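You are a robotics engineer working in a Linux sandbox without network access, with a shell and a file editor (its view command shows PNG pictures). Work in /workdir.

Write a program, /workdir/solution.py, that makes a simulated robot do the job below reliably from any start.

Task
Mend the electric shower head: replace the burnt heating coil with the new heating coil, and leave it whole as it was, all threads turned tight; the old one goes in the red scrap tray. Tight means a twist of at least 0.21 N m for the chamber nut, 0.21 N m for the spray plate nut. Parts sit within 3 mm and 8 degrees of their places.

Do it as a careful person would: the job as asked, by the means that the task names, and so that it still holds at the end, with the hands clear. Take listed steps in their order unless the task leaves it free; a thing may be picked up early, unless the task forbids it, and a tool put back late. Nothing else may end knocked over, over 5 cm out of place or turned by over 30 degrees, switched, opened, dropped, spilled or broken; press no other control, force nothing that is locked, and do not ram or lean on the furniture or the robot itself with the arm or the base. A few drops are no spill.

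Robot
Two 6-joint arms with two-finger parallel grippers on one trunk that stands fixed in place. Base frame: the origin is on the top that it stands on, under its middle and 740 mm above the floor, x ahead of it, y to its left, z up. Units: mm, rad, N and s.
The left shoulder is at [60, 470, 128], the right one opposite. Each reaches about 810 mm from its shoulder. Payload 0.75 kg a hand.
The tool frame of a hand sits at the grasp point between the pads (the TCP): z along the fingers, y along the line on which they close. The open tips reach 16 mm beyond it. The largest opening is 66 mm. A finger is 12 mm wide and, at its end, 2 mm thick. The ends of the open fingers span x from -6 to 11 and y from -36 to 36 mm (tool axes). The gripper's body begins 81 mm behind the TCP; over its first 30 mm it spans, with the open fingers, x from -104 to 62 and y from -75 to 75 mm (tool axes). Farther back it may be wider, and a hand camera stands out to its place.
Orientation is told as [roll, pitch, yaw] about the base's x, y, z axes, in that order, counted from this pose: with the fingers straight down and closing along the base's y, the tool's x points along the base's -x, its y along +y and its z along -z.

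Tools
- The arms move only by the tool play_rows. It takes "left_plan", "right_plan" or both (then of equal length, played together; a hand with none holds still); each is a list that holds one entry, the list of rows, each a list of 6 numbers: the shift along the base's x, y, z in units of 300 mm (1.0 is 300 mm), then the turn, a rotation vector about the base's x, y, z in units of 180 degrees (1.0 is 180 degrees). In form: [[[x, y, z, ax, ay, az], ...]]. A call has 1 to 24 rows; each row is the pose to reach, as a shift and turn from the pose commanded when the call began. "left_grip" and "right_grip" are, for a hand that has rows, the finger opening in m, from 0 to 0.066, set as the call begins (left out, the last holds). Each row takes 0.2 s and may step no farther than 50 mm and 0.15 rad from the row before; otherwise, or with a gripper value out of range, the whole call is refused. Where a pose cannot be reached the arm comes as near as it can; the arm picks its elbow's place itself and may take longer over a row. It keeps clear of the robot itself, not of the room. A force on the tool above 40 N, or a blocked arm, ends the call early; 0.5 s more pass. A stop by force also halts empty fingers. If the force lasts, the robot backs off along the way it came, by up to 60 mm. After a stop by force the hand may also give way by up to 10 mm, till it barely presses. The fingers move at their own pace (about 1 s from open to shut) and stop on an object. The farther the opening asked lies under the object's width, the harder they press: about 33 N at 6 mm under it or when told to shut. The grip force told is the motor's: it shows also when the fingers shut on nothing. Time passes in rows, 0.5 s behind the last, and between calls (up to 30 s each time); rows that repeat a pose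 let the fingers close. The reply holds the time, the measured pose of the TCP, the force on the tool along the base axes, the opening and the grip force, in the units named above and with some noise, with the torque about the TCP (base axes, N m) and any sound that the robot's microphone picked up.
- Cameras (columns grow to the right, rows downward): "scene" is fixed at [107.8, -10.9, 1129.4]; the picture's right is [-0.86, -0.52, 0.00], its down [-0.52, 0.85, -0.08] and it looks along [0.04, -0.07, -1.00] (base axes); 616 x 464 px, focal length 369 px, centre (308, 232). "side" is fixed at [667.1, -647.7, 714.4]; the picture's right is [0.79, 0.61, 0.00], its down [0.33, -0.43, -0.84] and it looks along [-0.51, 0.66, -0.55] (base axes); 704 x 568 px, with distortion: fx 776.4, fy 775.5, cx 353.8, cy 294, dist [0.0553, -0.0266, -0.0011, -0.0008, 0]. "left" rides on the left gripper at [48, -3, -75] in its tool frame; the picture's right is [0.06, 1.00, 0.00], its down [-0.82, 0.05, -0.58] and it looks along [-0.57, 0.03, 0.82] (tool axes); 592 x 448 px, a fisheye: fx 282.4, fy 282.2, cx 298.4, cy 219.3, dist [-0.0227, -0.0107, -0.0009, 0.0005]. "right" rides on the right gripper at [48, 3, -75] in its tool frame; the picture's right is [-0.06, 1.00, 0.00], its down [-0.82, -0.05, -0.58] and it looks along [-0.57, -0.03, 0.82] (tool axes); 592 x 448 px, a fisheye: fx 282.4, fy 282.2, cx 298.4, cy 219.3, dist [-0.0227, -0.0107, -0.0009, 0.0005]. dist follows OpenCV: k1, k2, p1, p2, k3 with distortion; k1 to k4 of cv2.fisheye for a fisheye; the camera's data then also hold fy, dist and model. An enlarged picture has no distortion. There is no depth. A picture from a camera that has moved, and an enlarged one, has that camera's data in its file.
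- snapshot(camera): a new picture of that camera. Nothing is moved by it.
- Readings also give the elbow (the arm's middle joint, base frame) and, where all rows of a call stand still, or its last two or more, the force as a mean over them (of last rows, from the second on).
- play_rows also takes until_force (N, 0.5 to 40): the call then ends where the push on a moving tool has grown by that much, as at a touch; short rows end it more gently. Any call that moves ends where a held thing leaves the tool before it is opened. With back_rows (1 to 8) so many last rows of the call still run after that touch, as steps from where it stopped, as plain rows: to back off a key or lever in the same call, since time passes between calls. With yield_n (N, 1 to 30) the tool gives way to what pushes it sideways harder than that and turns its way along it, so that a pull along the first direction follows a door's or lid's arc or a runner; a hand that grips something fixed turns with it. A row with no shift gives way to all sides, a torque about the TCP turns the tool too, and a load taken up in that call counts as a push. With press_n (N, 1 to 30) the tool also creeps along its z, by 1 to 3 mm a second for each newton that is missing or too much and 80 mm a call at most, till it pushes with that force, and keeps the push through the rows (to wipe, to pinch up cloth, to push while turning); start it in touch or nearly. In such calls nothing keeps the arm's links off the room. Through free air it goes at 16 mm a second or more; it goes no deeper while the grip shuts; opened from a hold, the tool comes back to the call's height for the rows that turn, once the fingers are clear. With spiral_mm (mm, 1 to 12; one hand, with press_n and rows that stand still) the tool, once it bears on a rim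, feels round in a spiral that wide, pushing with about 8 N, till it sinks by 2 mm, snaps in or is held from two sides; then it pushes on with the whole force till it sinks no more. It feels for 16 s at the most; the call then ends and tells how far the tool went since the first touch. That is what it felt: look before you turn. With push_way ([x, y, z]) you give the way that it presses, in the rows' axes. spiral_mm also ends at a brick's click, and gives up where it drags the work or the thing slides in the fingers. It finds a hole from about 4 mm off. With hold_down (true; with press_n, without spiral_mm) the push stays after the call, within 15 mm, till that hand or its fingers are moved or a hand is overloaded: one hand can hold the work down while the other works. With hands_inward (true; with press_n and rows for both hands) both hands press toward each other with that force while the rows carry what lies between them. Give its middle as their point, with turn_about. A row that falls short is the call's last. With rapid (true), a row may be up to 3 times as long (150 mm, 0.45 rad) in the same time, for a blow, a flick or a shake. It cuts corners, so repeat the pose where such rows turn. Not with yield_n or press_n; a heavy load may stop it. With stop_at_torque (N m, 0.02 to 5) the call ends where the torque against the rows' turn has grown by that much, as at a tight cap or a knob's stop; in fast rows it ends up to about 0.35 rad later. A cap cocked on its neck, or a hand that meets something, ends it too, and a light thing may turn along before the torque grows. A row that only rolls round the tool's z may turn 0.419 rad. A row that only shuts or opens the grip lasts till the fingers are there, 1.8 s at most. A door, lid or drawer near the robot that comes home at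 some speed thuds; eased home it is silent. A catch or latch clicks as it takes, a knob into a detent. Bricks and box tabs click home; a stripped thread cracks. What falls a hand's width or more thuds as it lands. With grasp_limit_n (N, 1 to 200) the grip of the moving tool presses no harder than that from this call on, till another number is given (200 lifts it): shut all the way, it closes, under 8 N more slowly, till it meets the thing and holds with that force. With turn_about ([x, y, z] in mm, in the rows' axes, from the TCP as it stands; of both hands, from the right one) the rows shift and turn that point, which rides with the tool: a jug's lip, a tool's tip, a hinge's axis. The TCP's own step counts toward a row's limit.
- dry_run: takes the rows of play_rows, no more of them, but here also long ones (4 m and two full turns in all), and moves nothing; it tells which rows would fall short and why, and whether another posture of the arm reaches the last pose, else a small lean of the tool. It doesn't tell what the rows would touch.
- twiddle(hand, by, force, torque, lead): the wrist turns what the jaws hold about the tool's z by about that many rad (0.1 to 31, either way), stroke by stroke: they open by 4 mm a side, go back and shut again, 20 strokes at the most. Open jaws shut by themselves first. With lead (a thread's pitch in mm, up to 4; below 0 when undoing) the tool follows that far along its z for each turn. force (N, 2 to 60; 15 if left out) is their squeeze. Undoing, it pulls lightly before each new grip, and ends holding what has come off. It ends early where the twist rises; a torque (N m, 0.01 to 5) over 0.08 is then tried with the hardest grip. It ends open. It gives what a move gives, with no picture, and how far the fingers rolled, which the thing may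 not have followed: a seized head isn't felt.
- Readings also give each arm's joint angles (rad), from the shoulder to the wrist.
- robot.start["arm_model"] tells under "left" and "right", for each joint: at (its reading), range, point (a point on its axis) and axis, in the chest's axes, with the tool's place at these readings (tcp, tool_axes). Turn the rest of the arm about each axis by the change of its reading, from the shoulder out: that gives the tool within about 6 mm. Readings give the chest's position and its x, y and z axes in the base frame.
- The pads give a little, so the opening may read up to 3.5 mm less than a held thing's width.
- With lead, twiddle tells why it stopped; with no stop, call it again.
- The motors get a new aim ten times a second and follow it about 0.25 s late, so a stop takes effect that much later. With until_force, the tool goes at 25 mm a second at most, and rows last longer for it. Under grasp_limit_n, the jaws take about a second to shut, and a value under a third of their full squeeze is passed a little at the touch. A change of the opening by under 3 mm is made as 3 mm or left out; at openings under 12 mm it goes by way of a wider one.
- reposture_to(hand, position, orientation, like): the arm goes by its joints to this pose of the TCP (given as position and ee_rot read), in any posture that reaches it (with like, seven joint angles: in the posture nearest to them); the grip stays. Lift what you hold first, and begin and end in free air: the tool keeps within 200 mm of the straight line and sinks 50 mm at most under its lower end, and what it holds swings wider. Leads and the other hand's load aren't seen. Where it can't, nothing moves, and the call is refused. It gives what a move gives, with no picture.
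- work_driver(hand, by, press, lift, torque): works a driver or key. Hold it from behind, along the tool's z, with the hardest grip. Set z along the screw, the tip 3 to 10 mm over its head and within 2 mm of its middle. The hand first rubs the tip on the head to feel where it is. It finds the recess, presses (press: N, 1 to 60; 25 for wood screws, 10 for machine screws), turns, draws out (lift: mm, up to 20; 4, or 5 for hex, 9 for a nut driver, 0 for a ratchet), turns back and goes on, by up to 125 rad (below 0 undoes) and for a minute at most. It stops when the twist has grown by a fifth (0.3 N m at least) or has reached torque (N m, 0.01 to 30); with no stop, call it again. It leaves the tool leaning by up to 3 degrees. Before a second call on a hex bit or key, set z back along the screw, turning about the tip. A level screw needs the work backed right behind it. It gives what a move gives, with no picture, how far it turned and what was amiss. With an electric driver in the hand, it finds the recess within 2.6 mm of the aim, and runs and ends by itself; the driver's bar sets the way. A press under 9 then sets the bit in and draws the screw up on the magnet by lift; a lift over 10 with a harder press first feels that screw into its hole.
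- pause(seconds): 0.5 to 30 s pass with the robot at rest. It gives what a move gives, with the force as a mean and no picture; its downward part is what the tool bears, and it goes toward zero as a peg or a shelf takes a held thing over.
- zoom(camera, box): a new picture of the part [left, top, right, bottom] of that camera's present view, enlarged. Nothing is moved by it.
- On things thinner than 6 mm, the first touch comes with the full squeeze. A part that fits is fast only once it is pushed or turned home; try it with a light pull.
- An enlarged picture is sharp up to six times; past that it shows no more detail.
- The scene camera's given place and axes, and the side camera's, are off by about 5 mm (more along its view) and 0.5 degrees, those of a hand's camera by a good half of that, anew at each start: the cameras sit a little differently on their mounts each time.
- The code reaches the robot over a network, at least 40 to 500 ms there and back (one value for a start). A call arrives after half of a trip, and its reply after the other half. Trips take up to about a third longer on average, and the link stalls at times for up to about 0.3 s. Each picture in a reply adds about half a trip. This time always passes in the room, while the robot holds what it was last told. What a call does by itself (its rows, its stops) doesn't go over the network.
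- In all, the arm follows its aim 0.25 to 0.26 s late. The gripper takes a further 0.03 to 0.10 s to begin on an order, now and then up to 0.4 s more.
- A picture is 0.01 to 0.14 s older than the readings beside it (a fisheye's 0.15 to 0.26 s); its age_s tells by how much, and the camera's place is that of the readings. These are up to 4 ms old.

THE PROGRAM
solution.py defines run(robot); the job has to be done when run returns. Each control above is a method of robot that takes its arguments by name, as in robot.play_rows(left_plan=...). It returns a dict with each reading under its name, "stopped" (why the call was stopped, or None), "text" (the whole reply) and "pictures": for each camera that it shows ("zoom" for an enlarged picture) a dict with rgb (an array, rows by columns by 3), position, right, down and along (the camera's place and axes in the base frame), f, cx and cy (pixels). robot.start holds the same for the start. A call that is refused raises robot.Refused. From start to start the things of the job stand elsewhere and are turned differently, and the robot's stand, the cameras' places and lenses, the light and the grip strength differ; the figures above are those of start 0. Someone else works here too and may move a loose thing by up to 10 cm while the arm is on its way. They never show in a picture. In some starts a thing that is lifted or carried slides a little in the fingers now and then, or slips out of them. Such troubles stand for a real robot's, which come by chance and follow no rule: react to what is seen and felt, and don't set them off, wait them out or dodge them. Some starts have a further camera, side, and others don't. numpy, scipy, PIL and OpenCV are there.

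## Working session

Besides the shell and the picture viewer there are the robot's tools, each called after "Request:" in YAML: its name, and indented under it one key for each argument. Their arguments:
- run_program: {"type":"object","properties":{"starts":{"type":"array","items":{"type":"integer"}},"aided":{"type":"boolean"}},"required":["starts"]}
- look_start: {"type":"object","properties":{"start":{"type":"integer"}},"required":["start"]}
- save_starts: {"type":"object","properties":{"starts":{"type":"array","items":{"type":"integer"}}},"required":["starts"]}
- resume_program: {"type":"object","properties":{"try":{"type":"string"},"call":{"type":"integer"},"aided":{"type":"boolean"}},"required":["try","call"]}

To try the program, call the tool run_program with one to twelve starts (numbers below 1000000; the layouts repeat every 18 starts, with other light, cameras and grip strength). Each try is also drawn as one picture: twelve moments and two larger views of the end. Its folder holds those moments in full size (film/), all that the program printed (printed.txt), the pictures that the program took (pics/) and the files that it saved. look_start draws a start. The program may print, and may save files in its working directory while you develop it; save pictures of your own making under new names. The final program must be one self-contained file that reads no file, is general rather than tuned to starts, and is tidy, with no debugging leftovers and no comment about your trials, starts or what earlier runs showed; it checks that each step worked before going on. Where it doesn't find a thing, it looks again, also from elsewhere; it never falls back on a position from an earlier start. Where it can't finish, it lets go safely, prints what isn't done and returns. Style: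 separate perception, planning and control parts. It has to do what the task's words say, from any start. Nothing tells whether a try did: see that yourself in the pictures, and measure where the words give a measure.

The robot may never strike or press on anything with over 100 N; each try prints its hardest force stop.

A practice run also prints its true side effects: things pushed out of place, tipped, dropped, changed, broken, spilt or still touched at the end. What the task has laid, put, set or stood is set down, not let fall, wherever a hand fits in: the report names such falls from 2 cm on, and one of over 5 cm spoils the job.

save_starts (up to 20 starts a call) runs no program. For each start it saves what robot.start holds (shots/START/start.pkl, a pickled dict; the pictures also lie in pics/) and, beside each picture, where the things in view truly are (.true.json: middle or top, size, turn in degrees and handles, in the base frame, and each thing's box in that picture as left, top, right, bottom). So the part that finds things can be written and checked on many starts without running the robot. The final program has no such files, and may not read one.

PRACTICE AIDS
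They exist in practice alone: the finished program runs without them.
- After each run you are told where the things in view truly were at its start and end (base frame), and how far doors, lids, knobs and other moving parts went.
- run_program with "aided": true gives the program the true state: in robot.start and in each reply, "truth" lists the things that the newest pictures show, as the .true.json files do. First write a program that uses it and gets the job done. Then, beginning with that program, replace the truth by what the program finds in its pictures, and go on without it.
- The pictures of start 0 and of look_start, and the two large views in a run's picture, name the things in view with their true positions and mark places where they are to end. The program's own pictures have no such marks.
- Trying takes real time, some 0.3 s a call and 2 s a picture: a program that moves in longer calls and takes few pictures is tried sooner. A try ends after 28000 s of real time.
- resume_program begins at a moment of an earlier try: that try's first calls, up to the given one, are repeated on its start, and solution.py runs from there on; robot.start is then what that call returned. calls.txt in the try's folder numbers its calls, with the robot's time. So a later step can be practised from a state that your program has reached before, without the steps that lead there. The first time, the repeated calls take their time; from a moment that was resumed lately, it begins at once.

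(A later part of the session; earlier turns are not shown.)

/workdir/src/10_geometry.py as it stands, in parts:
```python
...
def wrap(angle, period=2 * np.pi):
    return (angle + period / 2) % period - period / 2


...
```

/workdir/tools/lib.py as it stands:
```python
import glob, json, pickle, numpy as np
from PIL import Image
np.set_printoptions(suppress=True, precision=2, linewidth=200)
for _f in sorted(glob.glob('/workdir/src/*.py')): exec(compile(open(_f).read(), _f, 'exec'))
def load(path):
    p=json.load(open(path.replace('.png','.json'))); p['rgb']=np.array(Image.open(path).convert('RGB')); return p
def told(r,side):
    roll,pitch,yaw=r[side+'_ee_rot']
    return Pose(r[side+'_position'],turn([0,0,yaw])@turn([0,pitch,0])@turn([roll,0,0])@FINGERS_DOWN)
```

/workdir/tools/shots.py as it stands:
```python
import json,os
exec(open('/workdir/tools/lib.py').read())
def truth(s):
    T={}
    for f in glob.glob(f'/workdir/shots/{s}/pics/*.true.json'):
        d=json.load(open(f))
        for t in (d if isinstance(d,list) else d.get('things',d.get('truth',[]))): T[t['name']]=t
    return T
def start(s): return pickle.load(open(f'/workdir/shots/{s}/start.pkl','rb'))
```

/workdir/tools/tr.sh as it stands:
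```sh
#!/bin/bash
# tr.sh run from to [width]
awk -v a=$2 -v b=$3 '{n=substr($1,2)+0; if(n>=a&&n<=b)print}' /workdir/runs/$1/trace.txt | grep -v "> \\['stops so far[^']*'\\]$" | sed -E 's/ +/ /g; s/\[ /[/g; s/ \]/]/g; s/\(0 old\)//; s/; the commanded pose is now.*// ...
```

View /workdir/start0/pics/000_scene.png

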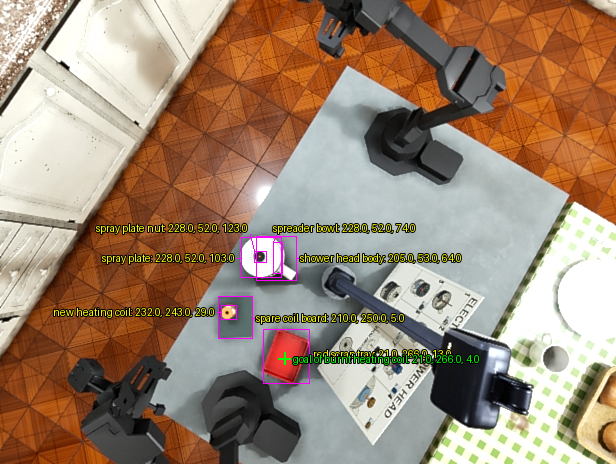

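```bash
cd /workdir && tools/tr.sh 024_start3 320 800 215 | cut -c1-215
```

```text
[322 544s] == stash coil
[332 568s] reach [158.7 14.8 117.] [-0.3 1.3 0.0] [-0.3 1.3 0.0] True True 1
[335 571s] stud held [158.5 15.3 115.8] w 5.2 F [0.8 -2.3 1.8] T [0.0 0.0 -0.0] q6 -0.045 lean 82.0 [-1.3 0.2 2.4 0.0 -0.9 -0.0] body [160.2 8.4] -103 tilt 0 z 0 
[340 581s] reach [160. 9. 62.] [-0.5 -1.5 -1.9] [0.2 -0.2 -1.1] True True 2
[342 583s] coil held [159.9 8.8 60.7] w 30.7 F [-0.9 -4.3 0.9] T [0.2 -0.0 -0.0] q6 0.019 lean 30.5 [1.3 0.2 1.8 0.0 0.4 0.0] body [160.2 9.4] -103 tilt 0 z 0 
[344 586s] pull 4 True True W [158.3 15.9 115.6] [-1.5 6.7 15.1] P [159.7 8.8 60.7] [-0.2 0. -6.7] body [160.2 8.4] -103 tilt 0 z 0  ([160, 9, 45], 167, 0, [25, 65], 0)
[346 589s] pull 7 True True W [158.4 15.9 115.6] [-1.7 4.3 19.5] P [159.7 8.8 60.7] [-0.1 -1.3 -13.2] body [160.2 8.4] -103 tilt 0 z 0  ([160, 9, 45], 167, 0, [25, 65], 0)
[348 591s] pull 10 True True W [158.3 15.8 113.4] [-0.6 4.1 23.3] P [159.3 8.7 60.7] [0. 0.5 -15.8] body [160.2 8.4] -103 tilt 0 z 0  ([160, 9, 45], 167, 0, [25, 65], 0)
[350 594s] <play_rows> ['heard: pop']
[350 594s] pull 13 True True W [158.2 16.2 111.8] [-0.2 -0.7 27.5] P [160.1 11.1 66.4] [-2. -7.2 -8.8] body [160.2 9.4] -103 tilt 0 z 0  ([160, 10, 51], 169, 0, [30, 71], 0)
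[352 596s] pull 16 True True W [158.4 17.7 107.4] [-0.4 2.9 33.6] P [160.3 12.3 69.2] [-2.8 -10.7 -9.7] body [161.2 10.4] -103 tilt 0 z 0  ([161, 12, 53], 169, 0, [33, 73], 0)
[354 599s] pull 19 True True W [159.5 20.5 96.9] [1.1 -0.6 30.3] P [161.4 15.5 74.3] [-2.1 -10.3 -11.2] body [161.8 14.5] -102 tilt 0 z 0  ([162, 15, 59], 169, 0, [39, 79], 0)
[358 609s] relaxed [161.1 14.1 79.8] [162.6 18.6 108.] body [161.2 9.4] -103 tilt 0 z 0  ([161, 9, 63], 170, 3, [42, 84], 0)
[363 623s] out [162.0 9.1 182.6] w 30 F [-0.2 0.7 -5.2] T [0.1 -0.1 0.] q6 0.011 lean 29.2 body [163. 16.9] -95 tilt 0 z 0  ([161, 5, 162], -173, 5, [140, 185], 0)
[367 633s] tray [236.0 -243.6 44.1] w 30 F [-0.0 -0.5 10.8] T [-0.2 0.3 -0.0] q6 0.029 lean 25.8 [0.8 -0.2 2.5 0.0 0.3 0.0]
[370 638s] ([229, -250, 24], 162, 0, [4, 44], 0)
[382 658s] == stash bare
[392 675s] reach [74. -270. 56.] [-0.7 -0.3 2.2] [0.4 0.4 -1.1] True False 7
[396 681s] picked new heating coil 32.9 [0.6 3.9 45.3]
[402 692s] peck (2.5, 0) True [2.7 0.3 131.4] [2.7 0.4 128.5] ([170, 15, 148], -82, 1, [128, 168], 0) body [163. 16.9] -95 tilt 0 z 0 
[408 702s] peck (1.7, 0) True [1.3 -0.2 131.] [1.9 0.6 128.2] ([169, 15, 148], -82, 1, [128, 169], 0) body [163. 16.9] -95 tilt 0 z 0 
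[412 709s] peck (0, 0) True [0.1 -0.3 129.6] [0.7 1.0 128.0] ([168, 15, 148], -82, 1, [128, 169], 0) body [163. 16.9] -95 tilt 0 z 0 
[418 719s] peck (1, 0) False [0.4 -0.1 131.3] [0.8 0.9 127.7] ([168, 15, 148], -82, 2, [127, 169], 0) body [163. 16.9] -95 tilt 0 z 0 
[424 729s] peck (-0.5, 0.87) False [-1.0 0.7 130.9] [-1.2 1.5 120.4] ([166, 16, 141], -81, 2, [120, 162], 0) body [163. 16.9] -95 tilt 0 z 0 
[425 732s] at step [-2.1 0.2 89.3] ([165, 15, 110], -82, 1, [90, 130], 0)
[430 740s] peck (0, 0) False [-0.6 0.4 87.1] [-1.2 0.5 78.4] ([165, 16, 99], -81, 4, [78, 121], 0) body [164. 16.9] -95 tilt 0 z -1 
[431 744s] down True [-2.3 1.7 30.8] [164.6 17.8 76.2] w 32.2 F [-1.3 1.9 3.7] T [-0.1 0.1 0.] q6 0.022 lean 0.8 ([165, 18, 53], -74, 1, [32, 73], 0) body [164.8 17.8] -97 tilt 0 z 0 
[437 754s] reach [164.8 17.8 84.] [0.3 0.8 2.5] [0.1 0.1 0.5] True True 2
[438 755s] push 6 True [164.5 15.7 81.1] w 20.7 F [1.1 0. 2.] T [-0.0 0. -0.0] q6 0.010 lean 0.2 ([164, 18, 46], -72, 0, [26, 66], 0)
[439 756s] push 10 True [164.6 15.1 79.9] w 20.7 F [1. 1.5 10.6] T [0.0 -0.1 0.0] q6 0.010 lean 0.4 ([164, 18, 46], -72, 0, [26, 66], 0)
[440 757s] push 14 True [164.4 14.6 79.6] w 20.7 F [0. -2.4 15.4] T [0.2 0. 0.0] q6 0.010 lean 0.5 ([164, 18, 46], -72, 1, [25, 66], 0)
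[441 759s] <play_rows> ['heard: snap']
[441 759s] push 18 True [164.5 15.4 79.1] w 20.7 F [2.3 6. 25.] T [-0.1 0.0 0.0] q6 0.006 lean 0.4 ([164, 18, 45], -72, 0, [25, 65], 0)
[442 760s] push 22 True [164.6 15.3 79.1] w 20.7 F [-1.1 -4.4 28.8] T [0.1 -0.1 0.0] q6 0.007 lean 0.4 ([164, 18, 45], -72, 0, [25, 65], 0)
[443 761s] <play_rows> stopped in row 3 (right hand): the force on the tool passed its limit at 41 N
[443 761s] push 26 False [164.4 15.5 79.2] w 20.7 F [1.2 4.7 2.6] T [-0.2 -0.0 0.0] q6 0.007 lean 0.3 ([164, 18, 45], -72, 0, [25, 65], 0)
[444 762s] <play_rows> ['stops so far: 1, the hardest at 41 N']
[445 764s] <play_rows> ['stops so far: 1, the hardest at 41 N']
[446 767s] <play_rows> ['stops so far: 1, the hardest at 41 N']
[448 769s] <play_rows> ['stops so far: 1, the hardest at 41 N']
[449 771s] <play_rows> ['stops so far: 1, the hardest at 41 N']
[450 773s] <play_rows> ['stops so far: 1, the hardest at 41 N']
[451 778s] <play_rows> ['stops so far: 1, the hardest at 41 N']
[451 778s] swung True [1.2 -0.1 2.5 -0.5 -0.3 -0.4] [1.2 -0.1 2.5 -0.5 -0.3 -0.4]
[452 780s] <play_rows> ['stops so far: 1, the hardest at 41 N']
[454 783s] <play_rows> ['stops so far: 1, the hardest at 41 N']
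[455 784s] <play_rows> ['stops so far: 1, the hardest at 41 N']
[455 784s] reach [153.1 -77.4 36.] [-3.7 -0.0 1.2] [0.1 -0.0 0.] True True 2
[456 786s] <play_rows> ['stops so far: 1, the hardest at 41 N']
[457 787s] <play_rows> ['stops so far: 1, the hardest at 41 N']
[458 787s] pipe held [154.4 -77.7 35.] w 26.3 F [-1.5 -6.6 0.2] T [0.3 0.0 0.2] q6 -0.132 lean 59.0 [1.2 0.1 2.5 -0.2 -0.5 -0.1] body [164.4 17.9] -96 tilt 0 z 0 
[458 787s] == stash new
[459 789s] <play_rows> ['stops so far: 1, the hardest at 41 N']
[460 792s] <play_rows> ['stops so far: 1, the hardest at 41 N']
[462 795s] <play_rows> ['stops so far: 1, the hardest at 41 N']
[463 797s] <play_rows> ['stops so far: 1, the hardest at 41 N']
[464 798s] <play_rows> ['stops so far: 1, the hardest at 41 N']
[465 800s] <play_rows> ['stops so far: 1, the hardest at 41 N']
[466 802s] <play_rows> ['stops so far: 1, the hardest at 41 N']
[466 802s] reach [105. 135. 52.5] [-0.7 1.5 0.4] [0.1 0.5 -0.5] True True 5
[467 804s] <play_rows> ['stops so far: 1, the hardest at 41 N']
[468 804s] <play_rows> ['stops so far: 1, the hardest at 41 N']
[469 807s] <play_rows> ['stops so far: 1, the hardest at 41 N']
[470 807s] picked heating chamber 48.1 [-2.0 0.6 51.1]
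[471 810s] <play_rows> ['stops so far: 1, the hardest at 41 N']
[472 812s] <play_rows> ['stops so far: 1, the hardest at 41 N']
[473 813s] <play_rows> ['stops so far: 1, the hardest at 41 N']
[475 816s] <play_rows> ['stops so far: 1, the hardest at 41 N']
[476 817s] <play_rows> ['stops so far: 1, the hardest at 41 N']
[477 819s] <play_rows> ['stops so far: 1, the hardest at 41 N']
[478 820s] <play_rows> ['stops so far: 1, the hardest at 41 N']
[478 820s] peck (2.5, 0) True [2.7 0.2 132.3] [1.9 2.7 120.4] ([165, 21, 146], 168, 0, [120, 171], 0) body [164.8 18.8] -97 tilt 0 z 0 
[479 826s] <play_rows> ['stops so far: 1, the hardest at 41 N']
[480 827s] <play_rows> ['stops so far: 1, the hardest at 41 N']
[480 827s] down True [0.4 -0.3 23.9] [163.8 21.1 75.0] w 48.1 F [1.1 -3.8 4.0] T [0.1 0. 0.0] q6 -0.038 lean 1.0 ([164, 19, 49], 169, 2, [23, 75], 0) body [164.4 18.9] -96 tilt 0 z 0 
[481 828s] <play_rows> ['stops so far: 1, the hardest at 41 N']
[482 832s] <play_rows> ['stops so far: 1, the hardest at 41 N']
[483 832s] on ([164, 18, 47], 169, 0, [22, 72], 0) body [164.4 18.9] -96 tilt 0 z 0 
[483 832s] == stash on
[484 833s] <play_rows> ['stops so far: 1, the hardest at 41 N']
[485 835s] <play_rows> ['stops so far: 1, the hardest at 41 N']
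[486 839s] <play_rows> ['stops so far: 1, the hardest at 41 N']
[488 842s] <play_rows> ['stops so far: 1, the hardest at 41 N']
[489 844s] <play_rows> ['stops so far: 1, the hardest at 41 N']
[490 845s] <play_rows> ['stops so far: 1, the hardest at 41 N']
[491 847s] <play_rows> ['stops so far: 1, the hardest at 41 N']
[491 847s] reach [250. 109. 18.5] [-0.2 2.2 -1.1] [0.1 -0.1 0.2] True True 4
[492 848s] <play_rows> ['stops so far: 1, the hardest at 41 N']
[493 849s] <play_rows> ['stops so far: 1, the hardest at 41 N']
[494 852s] <play_rows> ['stops so far: 1, the hardest at 41 N']
[495 852s] picked chamber nut 29.6 [-0.2 0.1 19.2]
[496 854s] <play_rows> ['stops so far: 1, the hardest at 41 N']
[497 857s] <play_rows> ['stops so far: 1, the hardest at 41 N']
[498 858s] <play_rows> ['stops so far: 1, the hardest at 41 N']
[499 859s] <play_rows> ['stops so far: 1, the hardest at 41 N']
[500 861s] <play_rows> ['stops so far: 1, the hardest at 41 N']
[502 863s] <play_rows> ['stops so far: 1, the hardest at 41 N']
[503 865s] <play_rows> ['stops so far: 1, the hardest at 41 N']
[504 866s] <play_rows> ['stops so far: 1, the hardest at 41 N']
[505 868s] <play_rows> ['stops so far: 1, the hardest at 41 N']
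[506 870s] <play_rows> ['stops so far: 1, the hardest at 41 N']
[506 870s] peck (2.5, 0) False [3.4 0.1 130.5] [1.4 -0.1 121.9] ([166, 17, 128], 47, 1, [121, 134], 0) body [164.8 18.8] -97 tilt 0 z 0 
[507 872s] <play_rows> ['stops so far: 1, the hardest at 41 N']
[507 872s] at step [0.0 0.1 92.9] ([164, 18, 98], 48, 1, [92, 104], 0)
[508 874s] <play_rows> ['stops so far: 1, the hardest at 41 N']
[509 876s] <play_rows> ['stops so far: 1, the hardest at 41 N']
[509 876s] peck (0, 0) True [-0.1 0.2 86.5] [-0.1 0.2 77.4] ([164, 19, 83], 48, 0, [77, 89], 0) body [164.8 18.8] -97 tilt 0 z 0 
[510 877s] <play_rows> ['stops so far: 1, the hardest at 41 N']
[510 877s] down True [-0.0 0.4 77.2] [164.8 18.9 96.5] w 29.6 F [0.4 -1.1 12.9] T [0.2 0.2 0.0] q6 2.767 lean 0.1 ([165, 19, 83], 48, 0, [77, 89], 0) body [164.8 18.8] -97 tilt 0 z 0 
[511 878s] <play_rows> ['stops so far: 1, the hardest at 41 N']
[512 882s] <play_rows> ['stops so far: 1, the hardest at 41 N']
[512 882s] stroke True [164.8 19.0 96.5] [165.0 19.2 95.5] w 29.6 F [-0.6 0.3 7.] T [0.0 0.1 -0.0] q6 -2.800 lean 0.2 ([165, 19, 82], 89, 0, [77, 88], 0) body [164.8 18.8] -97 tilt 0 z 0 
[513 884s] <play_rows> ['stops so far: 1, the hardest at 41 N']
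[514 885s] <play_rows> ['stops so far: 1, the hardest at 41 N']
[515 888s] <play_rows> ['stops so far: 1, the hardest at 41 N']
[516 890s] <play_rows> ['stops so far: 1, the hardest at 41 N']
[517 892s] <play_rows> ['stops so far: 1, the hardest at 41 N']
[518 892s] <play_rows> ['stops so far: 1, the hardest at 41 N']
[519 897s] <play_rows> ['stops so far: 1, the hardest at 41 N']
[519 897s] stroke True [164.9 19.2 90.1] [164.6 19.4 88.9] w 29.6 F [2.2 -7.6 5.5] T [0.1 0.3 0.0] q6 -2.791 lean 0.4 ([165, 19, 82], 128, 0, [76, 87], 0) body [164.8 18.8] -97 tilt 0 z 0 
[520 898s] <play_rows> ['stops so far: 1, the hardest at 41 N']
[521 902s] <play_rows> ['stops so far: 1, the hardest at 41 N']
[522 903s] <play_rows> ['stops so far: 1, the hardest at 41 N']
[523 905s] <play_rows> ['stops so far: 1, the hardest at 41 N']
[524 906s] <play_rows> ['stops so far: 1, the hardest at 41 N']
[525 907s] <play_rows> ['stops so far: 1, the hardest at 41 N']
[526 911s] <play_rows> ['stops so far: 1, the hardest at 41 N']
[526 911s] stroke True [164.8 18.4 91.9] [165.4 18.6 91.4] w 30 F [-0.2 2.4 -0.1] T [0.1 0.1 0.0] q6 -2.793 lean 0.1 ([165, 19, 81], 167, 0, [75, 87], 0) body [164.8 18.8] -97 tilt 0 z 0 
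[527 912s] <play_rows> ['stops so far: 1, the hardest at 41 N']
[528 916s] <play_rows> ['stops so far: 1, the hardest at 41 N']
[529 917s] <play_rows> ['stops so far: 1, the hardest at 41 N']
[530 919s] <play_rows> ['stops so far: 1, the hardest at 41 N']
[531 920s] <play_rows> ['stops so far: 1, the hardest at 41 N']
[532 922s] <play_rows> ['stops so far: 1, the hardest at 41 N']
[533 925s] <play_rows> ['stops so far: 1, the hardest at 41 N']
[533 925s] stroke True [165.3 19.3 91.2] [163.5 20.0 91.2] w 30.3 F [0.7 -4. 0.6] T [0.0 0.0 0.0] q6 -2.793 lean 0.3 ([163, 20, 81], -156, 0, [75, 86], 0) body [162.4 19.9] -96 tilt 0 z 0 
[534 926s] <play_rows> ['stops so far: 1, the hardest at 41 N']
[535 930s] <play_rows> ['stops so far: 1, the hardest at 41 N']
[536 931s] <play_rows> ['stops so far: 1, the hardest at 41 N']
[537 932s] <play_rows> ['stops so far: 1, the hardest at 41 N']
[538 938s] <play_rows> ['stops so far: 1, the hardest at 41 N']
[538 938s] stroke True [163.3 19.2 92.9] [163.4 19.4 92.6] w 30.3 F [0.9 -3.2 0.4] T [0.1 0.1 0.0] q6 -2.796 lean 0.0 ([162, 20, 80], -117, 0, [74, 85], 0) body [162.4 19.9] -96 tilt 0 z 0 
[539 939s] <play_rows> ['stops so far: 1, the hardest at 41 N']
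[540 943s] <play_rows> ['stops so far: 1, the hardest at 41 N']
[541 944s] <play_rows> ['stops so far: 1, the hardest at 41 N']
[542 945s] <play_rows> ['stops so far: 1, the hardest at 41 N']
[543 951s] <play_rows> ['stops so far: 1, the hardest at 41 N']
[543 951s] stroke True [163.0 19.8 93.0] [163.8 19.6 92.9] w 31.1 F [0.2 -0.2 0.1] T [-0.0 0.1 0.0] q6 -2.793 lean 0.1 ([163, 20, 79], -78, 0, [73, 85], 0) body [163.4 19.9] -96 tilt 0 z 0 
[544 952s] <play_rows> ['stops so far: 1, the hardest at 41 N']
[545 956s] <play_rows> ['stops so far: 1, the hardest at 41 N']
[546 957s] <play_rows> ['stops so far: 1, the hardest at 41 N']
[547 958s] <play_rows> ['stops so far: 1, the hardest at 41 N']
[548 961s] <play_rows> stopped in row 12 (left hand): the torque grew by the amount asked
[548 961s] stroke False [163.7 20.1 92.2] [165.6 21.2 92.6] w 29.6 F [0.7 3.2 0.9] T [0.0 0.0 -0.0] q6 -1.187 lean 0.4 ([164, 20, 78], 72, 0, [72, 84], 0) body [163.8 19.8] -97 tilt 0 z 0 
[549 962s] <play_rows> ['stops so far: 1, the hardest at 41 N']
[550 965s] <play_rows> ['stops so far: 1, the hardest at 41 N']
[551 966s] <play_rows> ['stops so far: 1, the hardest at 41 N']
[552 968s] <play_rows> ['stops so far: 1, the hardest at 41 N']
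[553 969s] <play_rows> ['stops so far: 1, the hardest at 41 N']
[554 970s] <play_rows> ['stops so far: 1, the hardest at 41 N']
[555 971s] <play_rows> ['stops so far: 1, the hardest at 41 N']
[556 972s] <play_rows> ['stops so far: 1, the hardest at 41 N']
[557 973s] <play_rows> ['stops so far: 1, the hardest at 41 N']
[558 974s] <play_rows> ['stops so far: 1, the hardest at 41 N']
[559 975s] <play_rows> ['stops so far: 1, the hardest at 41 N']
[560 976s] <play_rows> ['stops so far: 1, the hardest at 41 N']
[560 976s] tight -34/-23/-0.08/70/173 -83/-24/-0.06/67/173 -126/-31/-0.12/65/173 -167/-40/-0.17/63/173 -203/-54/-0.28/61/173 -245/-62/-0.37/58/173 ([164, 20, 78], 58, 0, [72, 84], 0) body [163.8 19.8] -97 tilt 0 z 0
[561 977s] <play_rows> ['stops so far: 1, the hardest at 41 N']
[562 978s] <play_rows> ['stops so far: 1, the hardest at 41 N']
[563 982s] <play_rows> ['stops so far: 1, the hardest at 41 N']
[564 982s] ([164, 20, 78], 58, 0, [72, 84], 0) body [163.8 19.8] -97 tilt 0 z 0 
[564 982s] == stash on
[565 983s] <play_rows> ['stops so far: 1, the hardest at 41 N']
[566 985s] <play_rows> ['stops so far: 1, the hardest at 41 N']
[567 988s] <play_rows> ['stops so far: 1, the hardest at 41 N']
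[569 992s] <play_rows> ['stops so far: 1, the hardest at 41 N']
[570 993s] <play_rows> ['stops so far: 1, the hardest at 41 N']
[571 995s] <play_rows> ['stops so far: 1, the hardest at 41 N']
[572 996s] <play_rows> ['stops so far: 1, the hardest at 41 N']
< truncated lines 180-194 >
...4], 0) body [163.8 19.8] -97 tilt 0 z 0 
[586 1022s] <play_rows> ['stops so far: 1, the hardest at 41 N']
[587 1024s] <play_rows> ['stops so far: 1, the hardest at 41 N']
[588 1024s] on ([164, 19, 74], 171, 0, [46, 101], 0) body [163.8 19.8] -97 tilt 0 z 0 
[588 1024s] == stash on
[589 1026s] <play_rows> ['stops so far: 1, the hardest at 41 N']
[590 1029s] <play_rows> ['stops so far: 1, the hardest at 41 N']
[591 1032s] <play_rows> ['stops so far: 1, the hardest at 41 N']
[593 1035s] <play_rows> ['stops so far: 1, the hardest at 41 N']
[594 1037s] <play_rows> ['stops so far: 1, the hardest at 41 N']
[595 1038s] <play_rows> ['stops so far: 1, the hardest at 41 N']
[596 1040s] <play_rows> ['stops so far: 1, the hardest at 41 N']
[596 1040s] reach [96. 252. 33.5] [0.4 -0.7 -0.8] [-0.3 0.0 0.1] True True 4
[597 1042s] <play_rows> ['stops so far: 1, the hardest at 41 N']
[598 1043s] <play_rows> ['stops so far: 1, the hardest at 41 N']
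[599 1045s] <play_rows> ['stops so far: 1, the hardest at 41 N']
[600 1045s] picked spray plate 38.5 [-1.3 0.6 33.9]
[601 1048s] <play_rows> ['stops so far: 1, the hardest at 41 N']
[602 1051s] <play_rows> ['stops so far: 1, the hardest at 41 N']
[603 1053s] <play_rows> ['stops so far: 1, the hardest at 41 N']
[605 1054s] <play_rows> ['stops so far: 1, the hardest at 41 N']
[606 1056s] <play_rows> ['stops so far: 1, the hardest at 41 N']
[607 1058s] <play_rows> ['stops so far: 1, the hardest at 41 N']
[608 1060s] <play_rows> ['stops so far: 1, the hardest at 41 N']
[609 1061s] <play_rows> ['stops so far: 1, the hardest at 41 N']
[609 1061s] peck (2.5, 0) False [2.3 -2.7 131.7] [3.1 0.7 120.6] ([165, 21, 133], 168, 1, [120, 147], 0) body [163.8 19.8] -97 tilt 0 z 0 
[610 1064s] <play_rows> ['stops so far: 1, the hardest at 41 N']
[610 1064s] down True [0.8 -1.3 90.0] [163.6 19.8 123.9] w 38.1 F [0.5 -1.3 9.7] T [0.2 0.0 -0.0] q6 -0.032 lean 0.3 ([163, 19, 103], 168, 0, [90, 116], 0) body [163.8 19.8] -97 tilt 0 z 0 
[611 1065s] <play_rows> ['stops so far: 1, the hardest at 41 N']
[612 1068s] <play_rows> ['stops so far: 1, the hardest at 41 N']
[613 1068s] on ([163, 19, 103], 168, 0, [90, 116], 0) body [163.8 19.8] -97 tilt 0 z 0 
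[613 1068s] == stash on
[614 1069s] <play_rows> ['stops so far: 1, the hardest at 41 N']
[615 1072s] <play_rows> ['stops so far: 1, the hardest at 41 N']
[616 1076s] <play_rows> ['stops so far: 1, the hardest at 41 N']
[618 1079s] <play_rows> ['stops so far: 1, the hardest at 41 N']
[619 1080s] <play_rows> ['stops so far: 1, the hardest at 41 N']
[620 1082s] <play_rows> ['stops so far: 1, the hardest at 41 N']
[621 1084s] <play_rows> ['stops so far: 1, the hardest at 41 N']
[622 1085s] <play_rows> ['stops so far: 1, the hardest at 41 N']
[623 1087s] <play_rows> ['stops so far: 1, the hardest at 41 N']
[624 1089s] <play_rows> ['stops so far: 1, the hardest at 41 N']
[624 1089s] reach [217. 309. 18.5] [0.4 -1.4 0.3] [-0.8 -0.0 -0.3] True False 7
[625 1090s] <play_rows> ['stops so far: 1, the hardest at 41 N']
[626 1091s] <play_rows> ['stops so far: 1, the hardest at 41 N']
[627 1094s] <play_rows> ['stops so far: 1, the hardest at 41 N']
[628 1094s] picked spray plate nut 27.4 [-1.2 0.5 18.6]
[629 1096s] <play_rows> ['stops so far: 1, the hardest at 41 N']
[630 1098s] <play_rows> ['stops so far: 1, the hardest at 41 N']
[631 1099s] <play_rows> ['stops so far: 1, the hardest at 41 N']
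[632 1102s] <play_rows> ['stops so far: 1, the hardest at 41 N']
[633 1104s] <play_rows> ['stops so far: 1, the hardest at 41 N']
[635 1106s] <play_rows> ['stops so far: 1, the hardest at 41 N']
[636 1108s] <play_rows> ['stops so far: 1, the hardest at 41 N']
[637 1109s] <play_rows> ['stops so far: 1, the hardest at 41 N']
[638 1111s] <play_rows> ['stops so far: 1, the hardest at 41 N']
[639 1113s] <play_rows> ['stops so far: 1, the hardest at 41 N']
[639 1113s] peck (2.5, 0) False [2.5 1.0 133.5] [2.1 -0.1 128.8] ([166, 18, 135], 11, 1, [128, 142], 0) body [163.8 19.8] -97 tilt 0 z 0 
[640 1114s] <play_rows> ['stops so far: 1, the hardest at 41 N']
[641 1116s] <play_rows> ['stops so far: 1, the hardest at 41 N']
[642 1118s] <play_rows> ['stops so far: 1, the hardest at 41 N']
[643 1120s] <play_rows> ['stops so far: 1, the hardest at 41 N']
[644 1122s] <play_rows> ['stops so far: 1, the hardest at 41 N']
[645 1123s] <play_rows> ['stops so far: 1, the hardest at 41 N']
[645 1123s] peck (1.7, 0) False [1.7 0.1 134.7] [1.5 -0.2 128.5] ([165, 18, 135], 11, 1, [128, 142], 0) body [163.8 19.8] -97 tilt 0 z 0 
[646 1125s] <play_rows> ['stops so far: 1, the hardest at 41 N']
[647 1127s] <play_rows> ['stops so far: 1, the hardest at 41 N']
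[648 1128s] <play_rows> ['stops so far: 1, the hardest at 41 N']
[649 1130s] <play_rows> ['stops so far: 1, the hardest at 41 N']
[650 1132s] <play_rows> ['stops so far: 1, the hardest at 41 N']
[651 1134s] <play_rows> ['stops so far: 1, the hardest at 41 N']
[651 1134s] peck (0, 0) False [-0.5 0.0 135.0] [-0.2 1.4 125.3] ([164, 19, 132], 11, 1, [124, 139], 0) body [163.8 19.8] -97 tilt 0 z 0 
[652 1136s] <play_rows> ['stops so far: 1, the hardest at 41 N']
[653 1137s] <play_rows> ['stops so far: 1, the hardest at 41 N']
[654 1139s] <play_rows> ['stops so far: 1, the hardest at 41 N']
[655 1140s] <play_rows> ['stops so far: 1, the hardest at 41 N']
[656 1142s] <play_rows> ['stops so far: 1, the hardest at 41 N']
[657 1144s] <play_rows> ['stops so far: 1, the hardest at 41 N']
[657 1144s] peck (1, 0) False [0.9 1. 132.] [0.9 -0.5 128.7] ([165, 17, 135], 11, 1, [128, 142], 0) body [163.8 19.8] -97 tilt 0 z 0 
[658 1146s] <play_rows> ['stops so far: 1, the hardest at 41 N']
[659 1148s] <play_rows> ['stops so far: 1, the hardest at 41 N']
[660 1149s] <play_rows> ['stops so far: 1, the hardest at 41 N']
[661 1151s] <play_rows> ['stops so far: 1, the hardest at 41 N']
[662 1153s] <play_rows> ['stops so far: 1, the hardest at 41 N']
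[663 1154s] <play_rows> ['stops so far: 1, the hardest at 41 N']
[663 1154s] peck (-0.5, 0.87) False [-0.7 0.8 134.6] [-0.3 0.5 127.3] ([163, 19, 134], 11, 1, [126, 141], 0) body [163.8 19.8] -97 tilt 0 z 0 
[664 1156s] <play_rows> ['stops so far: 1, the hardest at 41 N']
[665 1158s] <play_rows> ['stops so far: 1, the hardest at 41 N']
[666 1160s] <play_rows> ['stops so far: 1, the hardest at 41 N']
[667 1161s] <play_rows> ['stops so far: 1, the hardest at 41 N']
[668 1163s] <play_rows> ['stops so far: 1, the hardest at 41 N']
[669 1165s] <play_rows> ['stops so far: 1, the hardest at 41 N']
[669 1165s] peck (-0.5, -0.87) False [-0.6 -0.6 134.1] [-0.3 0.7 127.3] ([164, 19, 133], 11, 1, [126, 141], 0) body [163.8 19.8] -97 tilt 0 z 0 
[670 1166s] <play_rows> ['stops so far: 1, the hardest at 41 N']
[671 1168s] <play_rows> ['stops so far: 1, the hardest at 41 N']
[672 1170s] <play_rows> ['stops so far: 1, the hardest at 41 N']
[673 1172s] <play_rows> ['stops so far: 1, the hardest at 41 N']
[674 1173s] <play_rows> ['stops so far: 1, the hardest at 41 N']
[675 1175s] <play_rows> ['stops so far: 1, the hardest at 41 N']
[675 1175s] peck (1, 1.7) False [0.1 2.7 132.1] [0.4 1.8 124.6] ([164, 20, 131], 11, 0, [124, 138], 0) body [163.8 19.8] -97 tilt 0 z 0 
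[676 1177s] <play_rows> ['stops so far: 1, the hardest at 41 N']
[676 1177s] down True [0.4 1.2 122.6] [164.6 19.7 141.3] w 27.4 F [0.6 0.8 8.5] T [0.2 0.3 0.0] q6 2.757 lean 0.2 ([164, 19, 129], 11, 0, [122, 136], 0) body [163.8 18.8] -97 tilt 0 z 0 
[677 1178s] <play_rows> ['stops so far: 1, the hardest at 41 N']
[678 1182s] <play_rows> ['stops so far: 1, the hardest at 41 N']
[678 1182s] stroke True [164.7 19.8 141.3] [164.3 19.8 140.3] w 27.4 F [-0.9 4.3 -0.1] T [-0.4 -0.1 0.] q6 -2.789 lean 0.2 ([164, 19, 128], 53, 0, [121, 135], 0) body [163.8 18.8] -97 tilt 0 z 0 
[679 1183s] <play_rows> ['stops so far: 1, the hardest at 41 N']
[680 1184s] <play_rows> ['stops so far: 1, the hardest at 41 N']
[681 1188s] <play_rows> ['stops so far: 1, the hardest at 41 N']
[682 1190s] <play_rows> ['stops so far: 1, the hardest at 41 N']
[683 1192s] <play_rows> ['stops so far: 1, the hardest at 41 N']
[684 1193s] <play_rows> ['stops so far: 1, the hardest at 41 N']
[685 1194s] <play_rows> ['stops so far: 1, the hardest at 41 N']
[686 1199s] <play_rows> ['stops so far: 1, the hardest at 41 N']
[686 1199s] stroke True [164.7 17.7 139.3] [164.4 18.0 138.5] w 27.8 F [-0.7 7. 0.] T [-0.3 0.0 0.0] q6 -2.787 lean 0.4 ([163, 19, 128], 94, 1, [120, 135], 0) body [163.8 18.8] -97 tilt 1 z -1 
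[687 1200s] <play_rows> ['stops so far: 1, the hardest at 41 N']
[688 1204s] <play_rows> ['stops so far: 1, the hardest at 41 N']
[689 1206s] <play_rows> ['stops so far: 1, the hardest at 41 N']
[690 1207s] <play_rows> ['stops so far: 1, the hardest at 41 N']
[691 1208s] <play_rows> ['stops so far: 1, the hardest at 41 N']
[692 1210s] <play_rows> ['stops so far: 1, the hardest at 41 N']
[693 1214s] <play_rows> ['stops so far: 1, the hardest at 41 N']
[693 1214s] stroke True [164.5 18.7 137.3] [163.4 19.0 136.4] w 28.1 F [0.2 2. 1.2] T [-0.3 0.0 0.0] q6 -2.786 lean 0.3 ([163, 19, 127], 132, 0, [119, 134], 0) body [162.8 18.8] -97 tilt 0 z 0 
[694 1216s] <play_rows> ['stops so far: 1, the hardest at 41 N']
[695 1219s] <play_rows> ['stops so far: 1, the hardest at 41 N']
[696 1221s] <play_rows> ['stops so far: 1, the hardest at 41 N']
[697 1223s] <play_rows> ['stops so far: 1, the hardest at 41 N']
[698 1224s] <play_rows> ['stops so far: 1, the hardest at 41 N']
[699 1225s] <play_rows> ['stops so far: 1, the hardest at 41 N']
[700 1230s] <play_rows> ['stops so far: 1, the hardest at 41 N']
[700 1230s] stroke True [163.8 18.2 139.0] [162.7 18.8 138.4] w 28.1 F [0.6 1.9 -1.1] T [-0.3 0.0 0.0] q6 -2.785 lean 0.4 ([161, 20, 126], 170, 1, [119, 133], 0) body [162.4 19.9] -96 tilt 1 z 0 
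[701 1231s] <play_rows> ['stops so far: 1, the hardest at 41 N']
[702 1235s] <play_rows> ['stops so far: 1, the hardest at 41 N']
[703 1236s] <play_rows> ['stops so far: 1, the hardest at 41 N']
[704 1238s] <play_rows> ['stops so far: 1, the hardest at 41 N']
[705 1240s] <play_rows> ['stops so far: 1, the hardest at 41 N']
[706 1240s] <play_rows> ['stops so far: 1, the hardest at 41 N']
[707 1245s] <play_rows> ['stops so far: 1, the hardest at 41 N']
[707 1245s] stroke True [163.3 17.9 138.2] [163.0 16.9 137.8] w 28.5 F [-0.5 4.5 1.1] T [-0.0 0.0 0.0] q6 -2.786 lean 0.4 ([161, 18, 125], -151, 1, [118, 133], 0) body [161.8 18.8] -97 tilt 1 z -1 
[708 1246s] <play_rows> ['stops so far: 1, the hardest at 41 N']
[709 1250s] <play_rows> ['stops so far: 1, the hardest at 41 N']
[710 1252s] <play_rows> ['stops so far: 1, the hardest at 41 N']
[711 1253s] <play_rows> ['stops so far: 1, the hardest at 41 N']
[712 1254s] <play_rows> ['stops so far: 1, the hardest at 41 N']
[713 1256s] <play_rows> ['stops so far: 1, the hardest at 41 N']
[714 1260s] <play_rows> ['stops so far: 1, the hardest at 41 N']
[714 1260s] stroke True [163.6 18.8 137.6] [162.2 19.5 137.1] w 28.9 F [-2. 5.5 -2.2] T [-0.4 0. 0.0] q6 -2.786 lean 0.4 ([161, 20, 124], -112, 0, [117, 131], 0) body [161.8 19.8] -97 tilt 0 z 0 
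[715 1261s] <play_rows> ['stops so far: 1, the hardest at 41 N']
[716 1265s] <play_rows> ['stops so far: 1, the hardest at 41 N']
[717 1267s] <play_rows> ['stops so far: 1, the hardest at 41 N']
[718 1268s] <play_rows> ['stops so far: 1, the hardest at 41 N']
[719 1270s] <play_rows> ['stops so far: 1, the hardest at 41 N']
[720 1271s] <play_rows> ['stops so far: 1, the hardest at 41 N']
[721 1275s] <play_rows> stopped in row 14 (left hand): the torque grew by the amount asked
[721 1275s] stroke False [162.5 18.7 139.9] [166.3 21.3 139.3] w 27.8 F [-0.1 1.9 2.1] T [0.1 0.1 -0.1] q6 -1.461 lean 0.4 ([162, 20, 123], 17, 0, [116, 130], 0) body [161.8 19.8] -97 tilt 0 z 0 
[722 1276s] <play_rows> ['stops so far: 1, the hardest at 41 N']
[723 1279s] <play_rows> ['stops so far: 1, the hardest at 41 N']
[724 1280s] <play_rows> ['stops so far: 1, the hardest at 41 N']
[725 1282s] <play_rows> ['stops so far: 1, the hardest at 41 N']
[726 1283s] <play_rows> ['stops so far: 1, the hardest at 41 N']
[727 1284s] <play_rows> ['stops so far: 1, the hardest at 41 N']
[728 1285s] <play_rows> ['stops so far: 1, the hardest at 41 N']
[729 1286s] <play_rows> ['stops so far: 1, the hardest at 41 N']
[730 1287s] <play_rows> ['stops so far: 1, the hardest at 41 N']
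[731 1288s] <play_rows> ['stops so far: 1, the hardest at 41 N']
[732 1290s] <play_rows> ['stops so far: 1, the hardest at 41 N']
[733 1290s] <play_rows> ['stops so far: 1, the hardest at 41 N']
[734 1292s] <play_rows> ['stops so far: 1, the hardest at 41 N']
[735 1293s] <play_rows> ['stops so far: 1, the hardest at 41 N']
[735 1293s] tight -35/-49/-0.14/15/173 -80/-54/-0.17/13/173 -130/-54/-0.23/10/173 -177/-57/-0.27/8/173 -223/-61/-0.29/5/173 -273/-61/-0.32/3/173 -323/-61/-0.32/1/173 -366/-68/-0.36/-1/173 ([162, 21, 123], -1, 0, [11
[736 1294s] <play_rows> ['stops so far: 1, the hardest at 41 N']
[737 1295s] <play_rows> ['stops so far: 1, the hardest at 41 N']
[738 1297s] <play_rows> ['stops so far: 1, the hardest at 41 N']
[739 1297s] ([162, 20, 123], -1, 0, [116, 130], 0) body [161.8 19.8] -97 tilt 0 z 0 
[739 1297s] == stash on
[740 1298s] <play_rows> ['stops so far: 1, the hardest at 41 N']
[741 1300s] <play_rows> ['stops so far: 1, the hardest at 41 N']
[742 1302s] <play_rows> ['stops so far: 1, the hardest at 41 N']
[743 1303s] <play_rows> ['stops so far: 1, the hardest at 41 N']
[744 1305s] <play_rows> ['stops so far: 1, the hardest at 41 N']
[745 1311s] <play_rows> ['stops so far: 1, the hardest at 41 N']
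[746 1312s] <play_rows> ['stops so far: 1, the hardest at 41 N']
[747 1316s] <play_rows> ['stops so far: 1, the hardest at 41 N']
[748 1318s] <play_rows> ['stops so far: 1, the hardest at 41 N']
[749 1320s] <play_rows> ['stops so far: 1, the hardest at 41 N']
[750 1323s] <play_rows> ['stops so far: 1, the hardest at 41 N']
[751 1324s] <play_rows> ['stops so far: 1, the hardest at 41 N']
[751 1324s] reach [161.8 19.8 135.5] [2.3 -0.1 -0.6] [0.2 0.7 0.0] True True 2
[752 1326s] <play_rows> ['stops so far: 1, the hardest at 41 N']
[753 1327s] <play_rows> ['stops so far: 1, the hardest at 41 N']
[754 1329s] <play_rows> ['stops so far: 1, the hardest at 41 N']
[755 1334s] <play_rows> ['stops so far: 1, the hardest at 41 N']
[756 1336s] <play_rows> ['stops so far: 1, the hardest at 41 N']
[756 1336s] carried [41.8 148.3 142.6] w 28.5 F [-0.4 -9.4 -6.5] T [0.1 0.0 0.0] q6 0.978 lean 0.5 body [41.6 147.2] -13 tilt 1 z 5 
[757 1338s] <play_rows> ['stops so far: 1, the hardest at 41 N']
[758 1340s] <play_rows> ['stops so far: 1, the hardest at 41 N']
[759 1341s] <play_rows> ['stops so far: 1, the hardest at 41 N']
[760 1343s] <play_rows> ['stops so far: 1, the hardest at 41 N']
[761 1344s] <play_rows> ['stops so far: 1, the hardest at 41 N']
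[762 1344s] set body [46.5 145.8] -12 tilt 0 z 0 
[763 1347s] <play_rows> ['stops so far: 1, the hardest at 41 N']
[764 1352s] <play_rows> ['stops so far: 1, the hardest at 41 N']
```

```bash
cd /workdir && cat > /tmp/lay.py <<'E'
exec(open('/workdir/tools/shots.py').read())
for s in range(18):
    T=truth(s); b=T['shower head body']; yaw=np.radians(b['yaw']+90); stud=np.array(T['spray plate nut']['centre'][:2])
    g=lambda n:(T[n]['centre'],T[n].get('yaw'),T[n].get('tilt')) if n in T else None
    print(s,'stud',stud,'pipe %.0f'%np.degrees(wrap(yaw)),'coil',g('new heating coil'),'board',g('spare coil board'),'tray',g('red scrap tray'),[ (k,v['centre']) for k,v in T.items() if 'leaf' in k])
print(T.keys()); print(T['spare coil board']); print(T['new heating coil'])
E
python3 /tmp/lay.py
```

```text
0 stud [228.  52.] pipe 178 coil ([232.0, 243.0, 29.0], 145.0, 0) board ([210.0, 250.0, 5.0], 123.0, 0) tray ([21.0, 266.0, 13.0], 100.0, 0) []
1 stud [101. 134.] pipe -7 coil ([88.0, -242.0, 29.0], 135.0, 0) board ([57.0, -195.0, 5.0], -59.0, 0) tray ([215.0, -243.0, 13.0], -104.0, 0) [('shower head leaflet', [439.0, 50.0, 133.0])]
2 stud [135.   7.] pipe 15 coil ([30.0, -317.0, 17.0], 170.0, 93) board ([71.0, -230.0, 5.0], -108.0, 0) tray ([234.0, -273.0, 13.0], -101.0, 0) [('shower head leaflet', [442.0, -99.0, 133.0])]
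3 stud [ 44. 150.] pipe -13 coil ([74.0, -270.0, 29.0], -75.0, 0) board None tray ([235.0, -245.0, 13.0], -95.0, 0) [('shower head leaflet', [452.0, 7.0, 133.0])]
4 stud [146. 102.] pipe 34 coil ([59.0, -136.0, 29.0], -122.0, 0) board ([83.0, -172.0, 5.0], -107.0, 0) tray ([222.0, -216.0, 13.0], -87.0, 0) [('shower head leaflet', [412.0, -14.0, 133.0])]
5 stud [137. -22.] pipe -1 coil ([11.0, -281.0, 29.0], 168.0, 0) board None tray ([202.0, -253.0, 13.0], -85.0, 0) []
6 stud [159. -17.] pipe -36 coil ([12.0, -241.0, 25.0], -90.0, 21) board ([77.0, -283.0, 5.0], -90.0, 0) tray ([257.0, -274.0, 13.0], -104.0, 0) []
7 stud [225.  76.] pipe -160 coil ([232.0, 254.0, 29.0], -76.0, 0) board ([187.0, 279.0, 5.0], 79.0, 0) tray ([35.0, 303.0, 13.0], 90.0, 0) []
8 stud [157.  96.] pipe 27 coil ([17.0, -149.0, 25.0], 35.0, 19) board ([59.0, -224.0, 5.0], -111.0, 0) tray ([251.0, -237.0, 13.0], -81.0, 0) [('shower head leaflet', [460.0, 94.0, 133.0])]
9 stud [170.   2.] pipe 32 coil ([82.0, -212.0, 29.0], -77.0, 0) board None tray ([226.0, -216.0, 13.0], -118.0, 0) [('shower head leaflet', [452.0, 87.0, 133.0])]
10 stud [155.  30.] pipe 26 coil ([41.0, -314.0, 29.0], 28.0, 0) board ([41.0, -261.0, 5.0], -101.0, 0) tray ([215.0, -277.0, 13.0], -86.0, 0) []
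11 stud [138.  92.] pipe 20 coil ([14.0, -250.0, 25.0], 84.0, 19) board ([77.0, -266.0, 5.0], -108.0, 0) tray ([234.0, -221.0, 13.0], -64.0, 0) [('shower head leaflet', [449.0, 60.0, 133.0])]
12 stud [174.  32.] pipe -34 coil ([20.0, -262.0, 29.0], 94.0, 0) board ([13.0, -197.0, 5.0], -110.0, 0) tray ([266.0, -220.0, 13.0], -74.0, 0) [('shower head leaflet', [449.0, 46.0, 133.0])]
13 stud [208.  23.] pipe -142 coil ([208.0, 249.0, 29.0], 141.0, 0) board ([237.0, 283.0, 5.0], 74.0, 0) tray ([9.0, 274.0, 13.0], 83.0, 0) []
14 stud [ 52. 145.] pipe -9 coil ([84.0, -239.0, 25.0], 96.0, 23) board None tray ([232.0, -218.0, 13.0], -85.0, 0) []
15 stud [146.  47.] pipe -31 coil ([12.0, -178.0, 29.0], 39.0, 0) board ([21.0, -215.0, 5.0], -73.0, 0) tray ([218.0, -235.0, 13.0], -93.0, 0) [('shower head leaflet', [422.0, 38.0, 133.0])]
16 stud [145.  16.] pipe 46 coil ([26.0, -224.0, 29.0], -92.0, 0) board None tray ([228.0, -221.0, 13.0], -95.0, 0) [('shower head leaflet', [434.0, -51.0, 133.0])]
17 stud [223.  10.] pipe -158 coil ([165.0, 170.0, 17.0], 132.0, 93) board ([215.0, 262.0, 5.0], 116.0, 0) tray ([25.0, 286.0, 13.0], 81.0, 0) []
dict_keys(['shower head body', 'spreader bowl', 'spray plate', 'new heating coil', 'spray plate nut', 'scrap tray', 'spare coil board', 'red scrap tray'])
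{'name': 'spare coil board', 'centre': [215.0, 262.0, 5.0], 'size': [120.0, 100.0, 9.0], 'yaw': 116.0, 'tilt': 0, 'foot_top_z': [0.0, 9.0], 'box': [234, -6, 345, 82]}
{'name': 'new heating coil', 'centre': [165.0, 170.0, 17.0], 'size': [38.0, 36.0, 40.0], 'yaw': 132.0, 'tilt': 93, 'foot_top_z': [-7.0, 42.0], 'box': [206, -13, 249, 25]}
```

```bash
cd /workdir && grep -ln reposture exp/*.py; grep -l "reposture" runs/*/calls.txt | head; grep -n reposture exp/e*.py | cut -c1-260; cat tools/t_wide.py tools/t_parts.py; cat runs/024_start3/printed.txt | tail -30
```

```text
exp/e3.py
runs/010_start2/calls.txt
runs/011_start2/calls.txt
runs/012_start2/calls.txt
runs/013_start2/calls.txt
runs/014_start2/calls.txt
runs/016_start2/calls.txt
exp/e3.py:7:    L.reposture(L.aim+[0.5,0,0,0,0,0]); say('reposture',(L.q-L.aim)*1000)
exec(open('/workdir/tools/shots.py').read()); exec(open('/workdir/tools/data.py').read().split('\n',1)[1])
import time
M=np.array([150.,0,0]); ims=[]
for s in range(36):
    T=truth(s); b=T['shower head body']; a=np.radians(b['yaw']+90); c=at_height(np.array(b['centre'])-23*heading(a),0)
    v=View(load(f'shots/{s}/pics/000_scene.png')); t0=time.time()
    H=find_heads(v,M,380); tr=find_tray(v,M,420); C=find_places(v,NEW_COIL,M,420); n=np.array(T['new heating coil']['centre'])
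    p=find_pipe([v],H[0]) if H else None
    print(s,[int(norm(h-c)) for h in H],'tray',tr and int(radii(tr.p-T['red scrap tray']['centre'])),'coil',[int(radii(x-n)) for x in C],'pipe',p and round(np.degrees(wrap(p-a))),'%.1f'%(time.time()-t0))
    G=square(420,4)+M; im=v.sample(v.rgb,G); f=bare_table(v,G,4); im[f]=im[f]*0.6+np.array([0,100,0]); ims.append(im)
sheet(ims,'v/a.png',9,211,[str(s) for s in range(36)])
for r in RUNS:
  for v in views(r,'overview'):
    G=square(420,4)+M; im=v.sample(v.rgb,G); f=bare_table(v,G,4); im[f]=im[f]*0.6+np.array([0,100,0]); ims.append(im)
    T=v.truth; b=T['shower head body']; a=np.radians(b['yaw']+90); c=at_height(np.array(b['centre'])-23*heading(a),0)
    H=find_heads(v,M,380); tr=find_tray(v,M,420); C=find_places(v,NEW_COIL,M,420); n=T.get('new heating coil',{'centre':[0,0,0]})['centre']
    print(r,v.side,[int(norm(h-c)) for h in H],'tray',tr and int(radii(tr.p-T['red scrap tray']['centre'])),'coil',[int(radii(x-n)) for x in C])
sheet(ims,'v/a.png',9,211,[str(s) for s in range(len(ims))])
exec(open('/workdir/tools/data.py').read())
import sys,time
NAMES={'spray plate nut':PLATE_NUT,'spray plate':PLATE,'spreader bowl':BOWL,'chamber nut':CHAMBER_NUT,'heating chamber':CHAMBER,'burnt heating coil':OLD_COIL,'new heating coil':NEW_COIL}
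def cases():
    for r in RUNS:
        for v in views(r,['nut','on head','table','in hand','coil','bare','lifted']):
            kind=[k for k in ['nut','on head','table','in hand','coil','bare','lifted'] if v.tag.startswith(k)][0]
            name=v.tag[len(kind)+1:]
            if kind=='coil' or name=='old': name='burnt heating coil'
            if kind=='bare': name='shower head body'
            t=v.truth.get(name)
            if t is None: continue
            part=NAMES.get(name,BODY); c=np.array(t['centre'],float)
            c=at_height(c-23*heading(np.radians(t['yaw']+90)),BODY.top) if part is BODY else c+UP*part.height/2
            yield v,{'nut':'on head','coil':'on head','lifted':'in hand'}.get(kind,kind),part,c,t
def draw(v,part,pose,col=(0,255,0)):
    im=v.rgb.copy()
    if pose is not None:
        P=part.holes.points if part.holes else np.vstack([circle(r,z,60) for r,z in part.edges])
        for p in v.project(pose.apply(P)): cv2.circle(im,tuple((p*16).round().astype(int)),20,col,-1,cv2.LINE_AA,4)
    return im
if __name__=='__main__':
    rng=np.random.default_rng(0); res={}; bad=[]
    for v,kind,part,c,t in cases():
        if len(sys.argv)>1 and part.name!=sys.argv[1]: continue
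        if t['tilt']>2: continue
        g=Pose(c+np.r_[rng.uniform(-4,4,2),0]); t0=time.time(); v.share=v.votes=0
        pose=find_part(v,part,g,12,4 if kind=='in hand' else 0,0.03 if kind=='in hand' else 0.005)
        if pose is None: bad.append((v,part,None)); print('MISS',v.run,v.n,v.tag,v.share,v.votes); continue
        res.setdefault((part.name,kind,v.zoom),[]).append([*(pose.p-c),np.degrees(pose.tilt),v.share,v.votes,time.time()-t0])
    for k,a in sorted(res.items()):
        a=np.array(a); print(k,len(a),'mean',a.mean(0),'sd',a.std(0)[:4],'min',a.min(0)[4:6])
    if bad: sheet([draw(*b) for b in bad[:20]],'v/a.png',5,360,[b[0].run[4:]+b[0].tag for b in bad[:20]])
```

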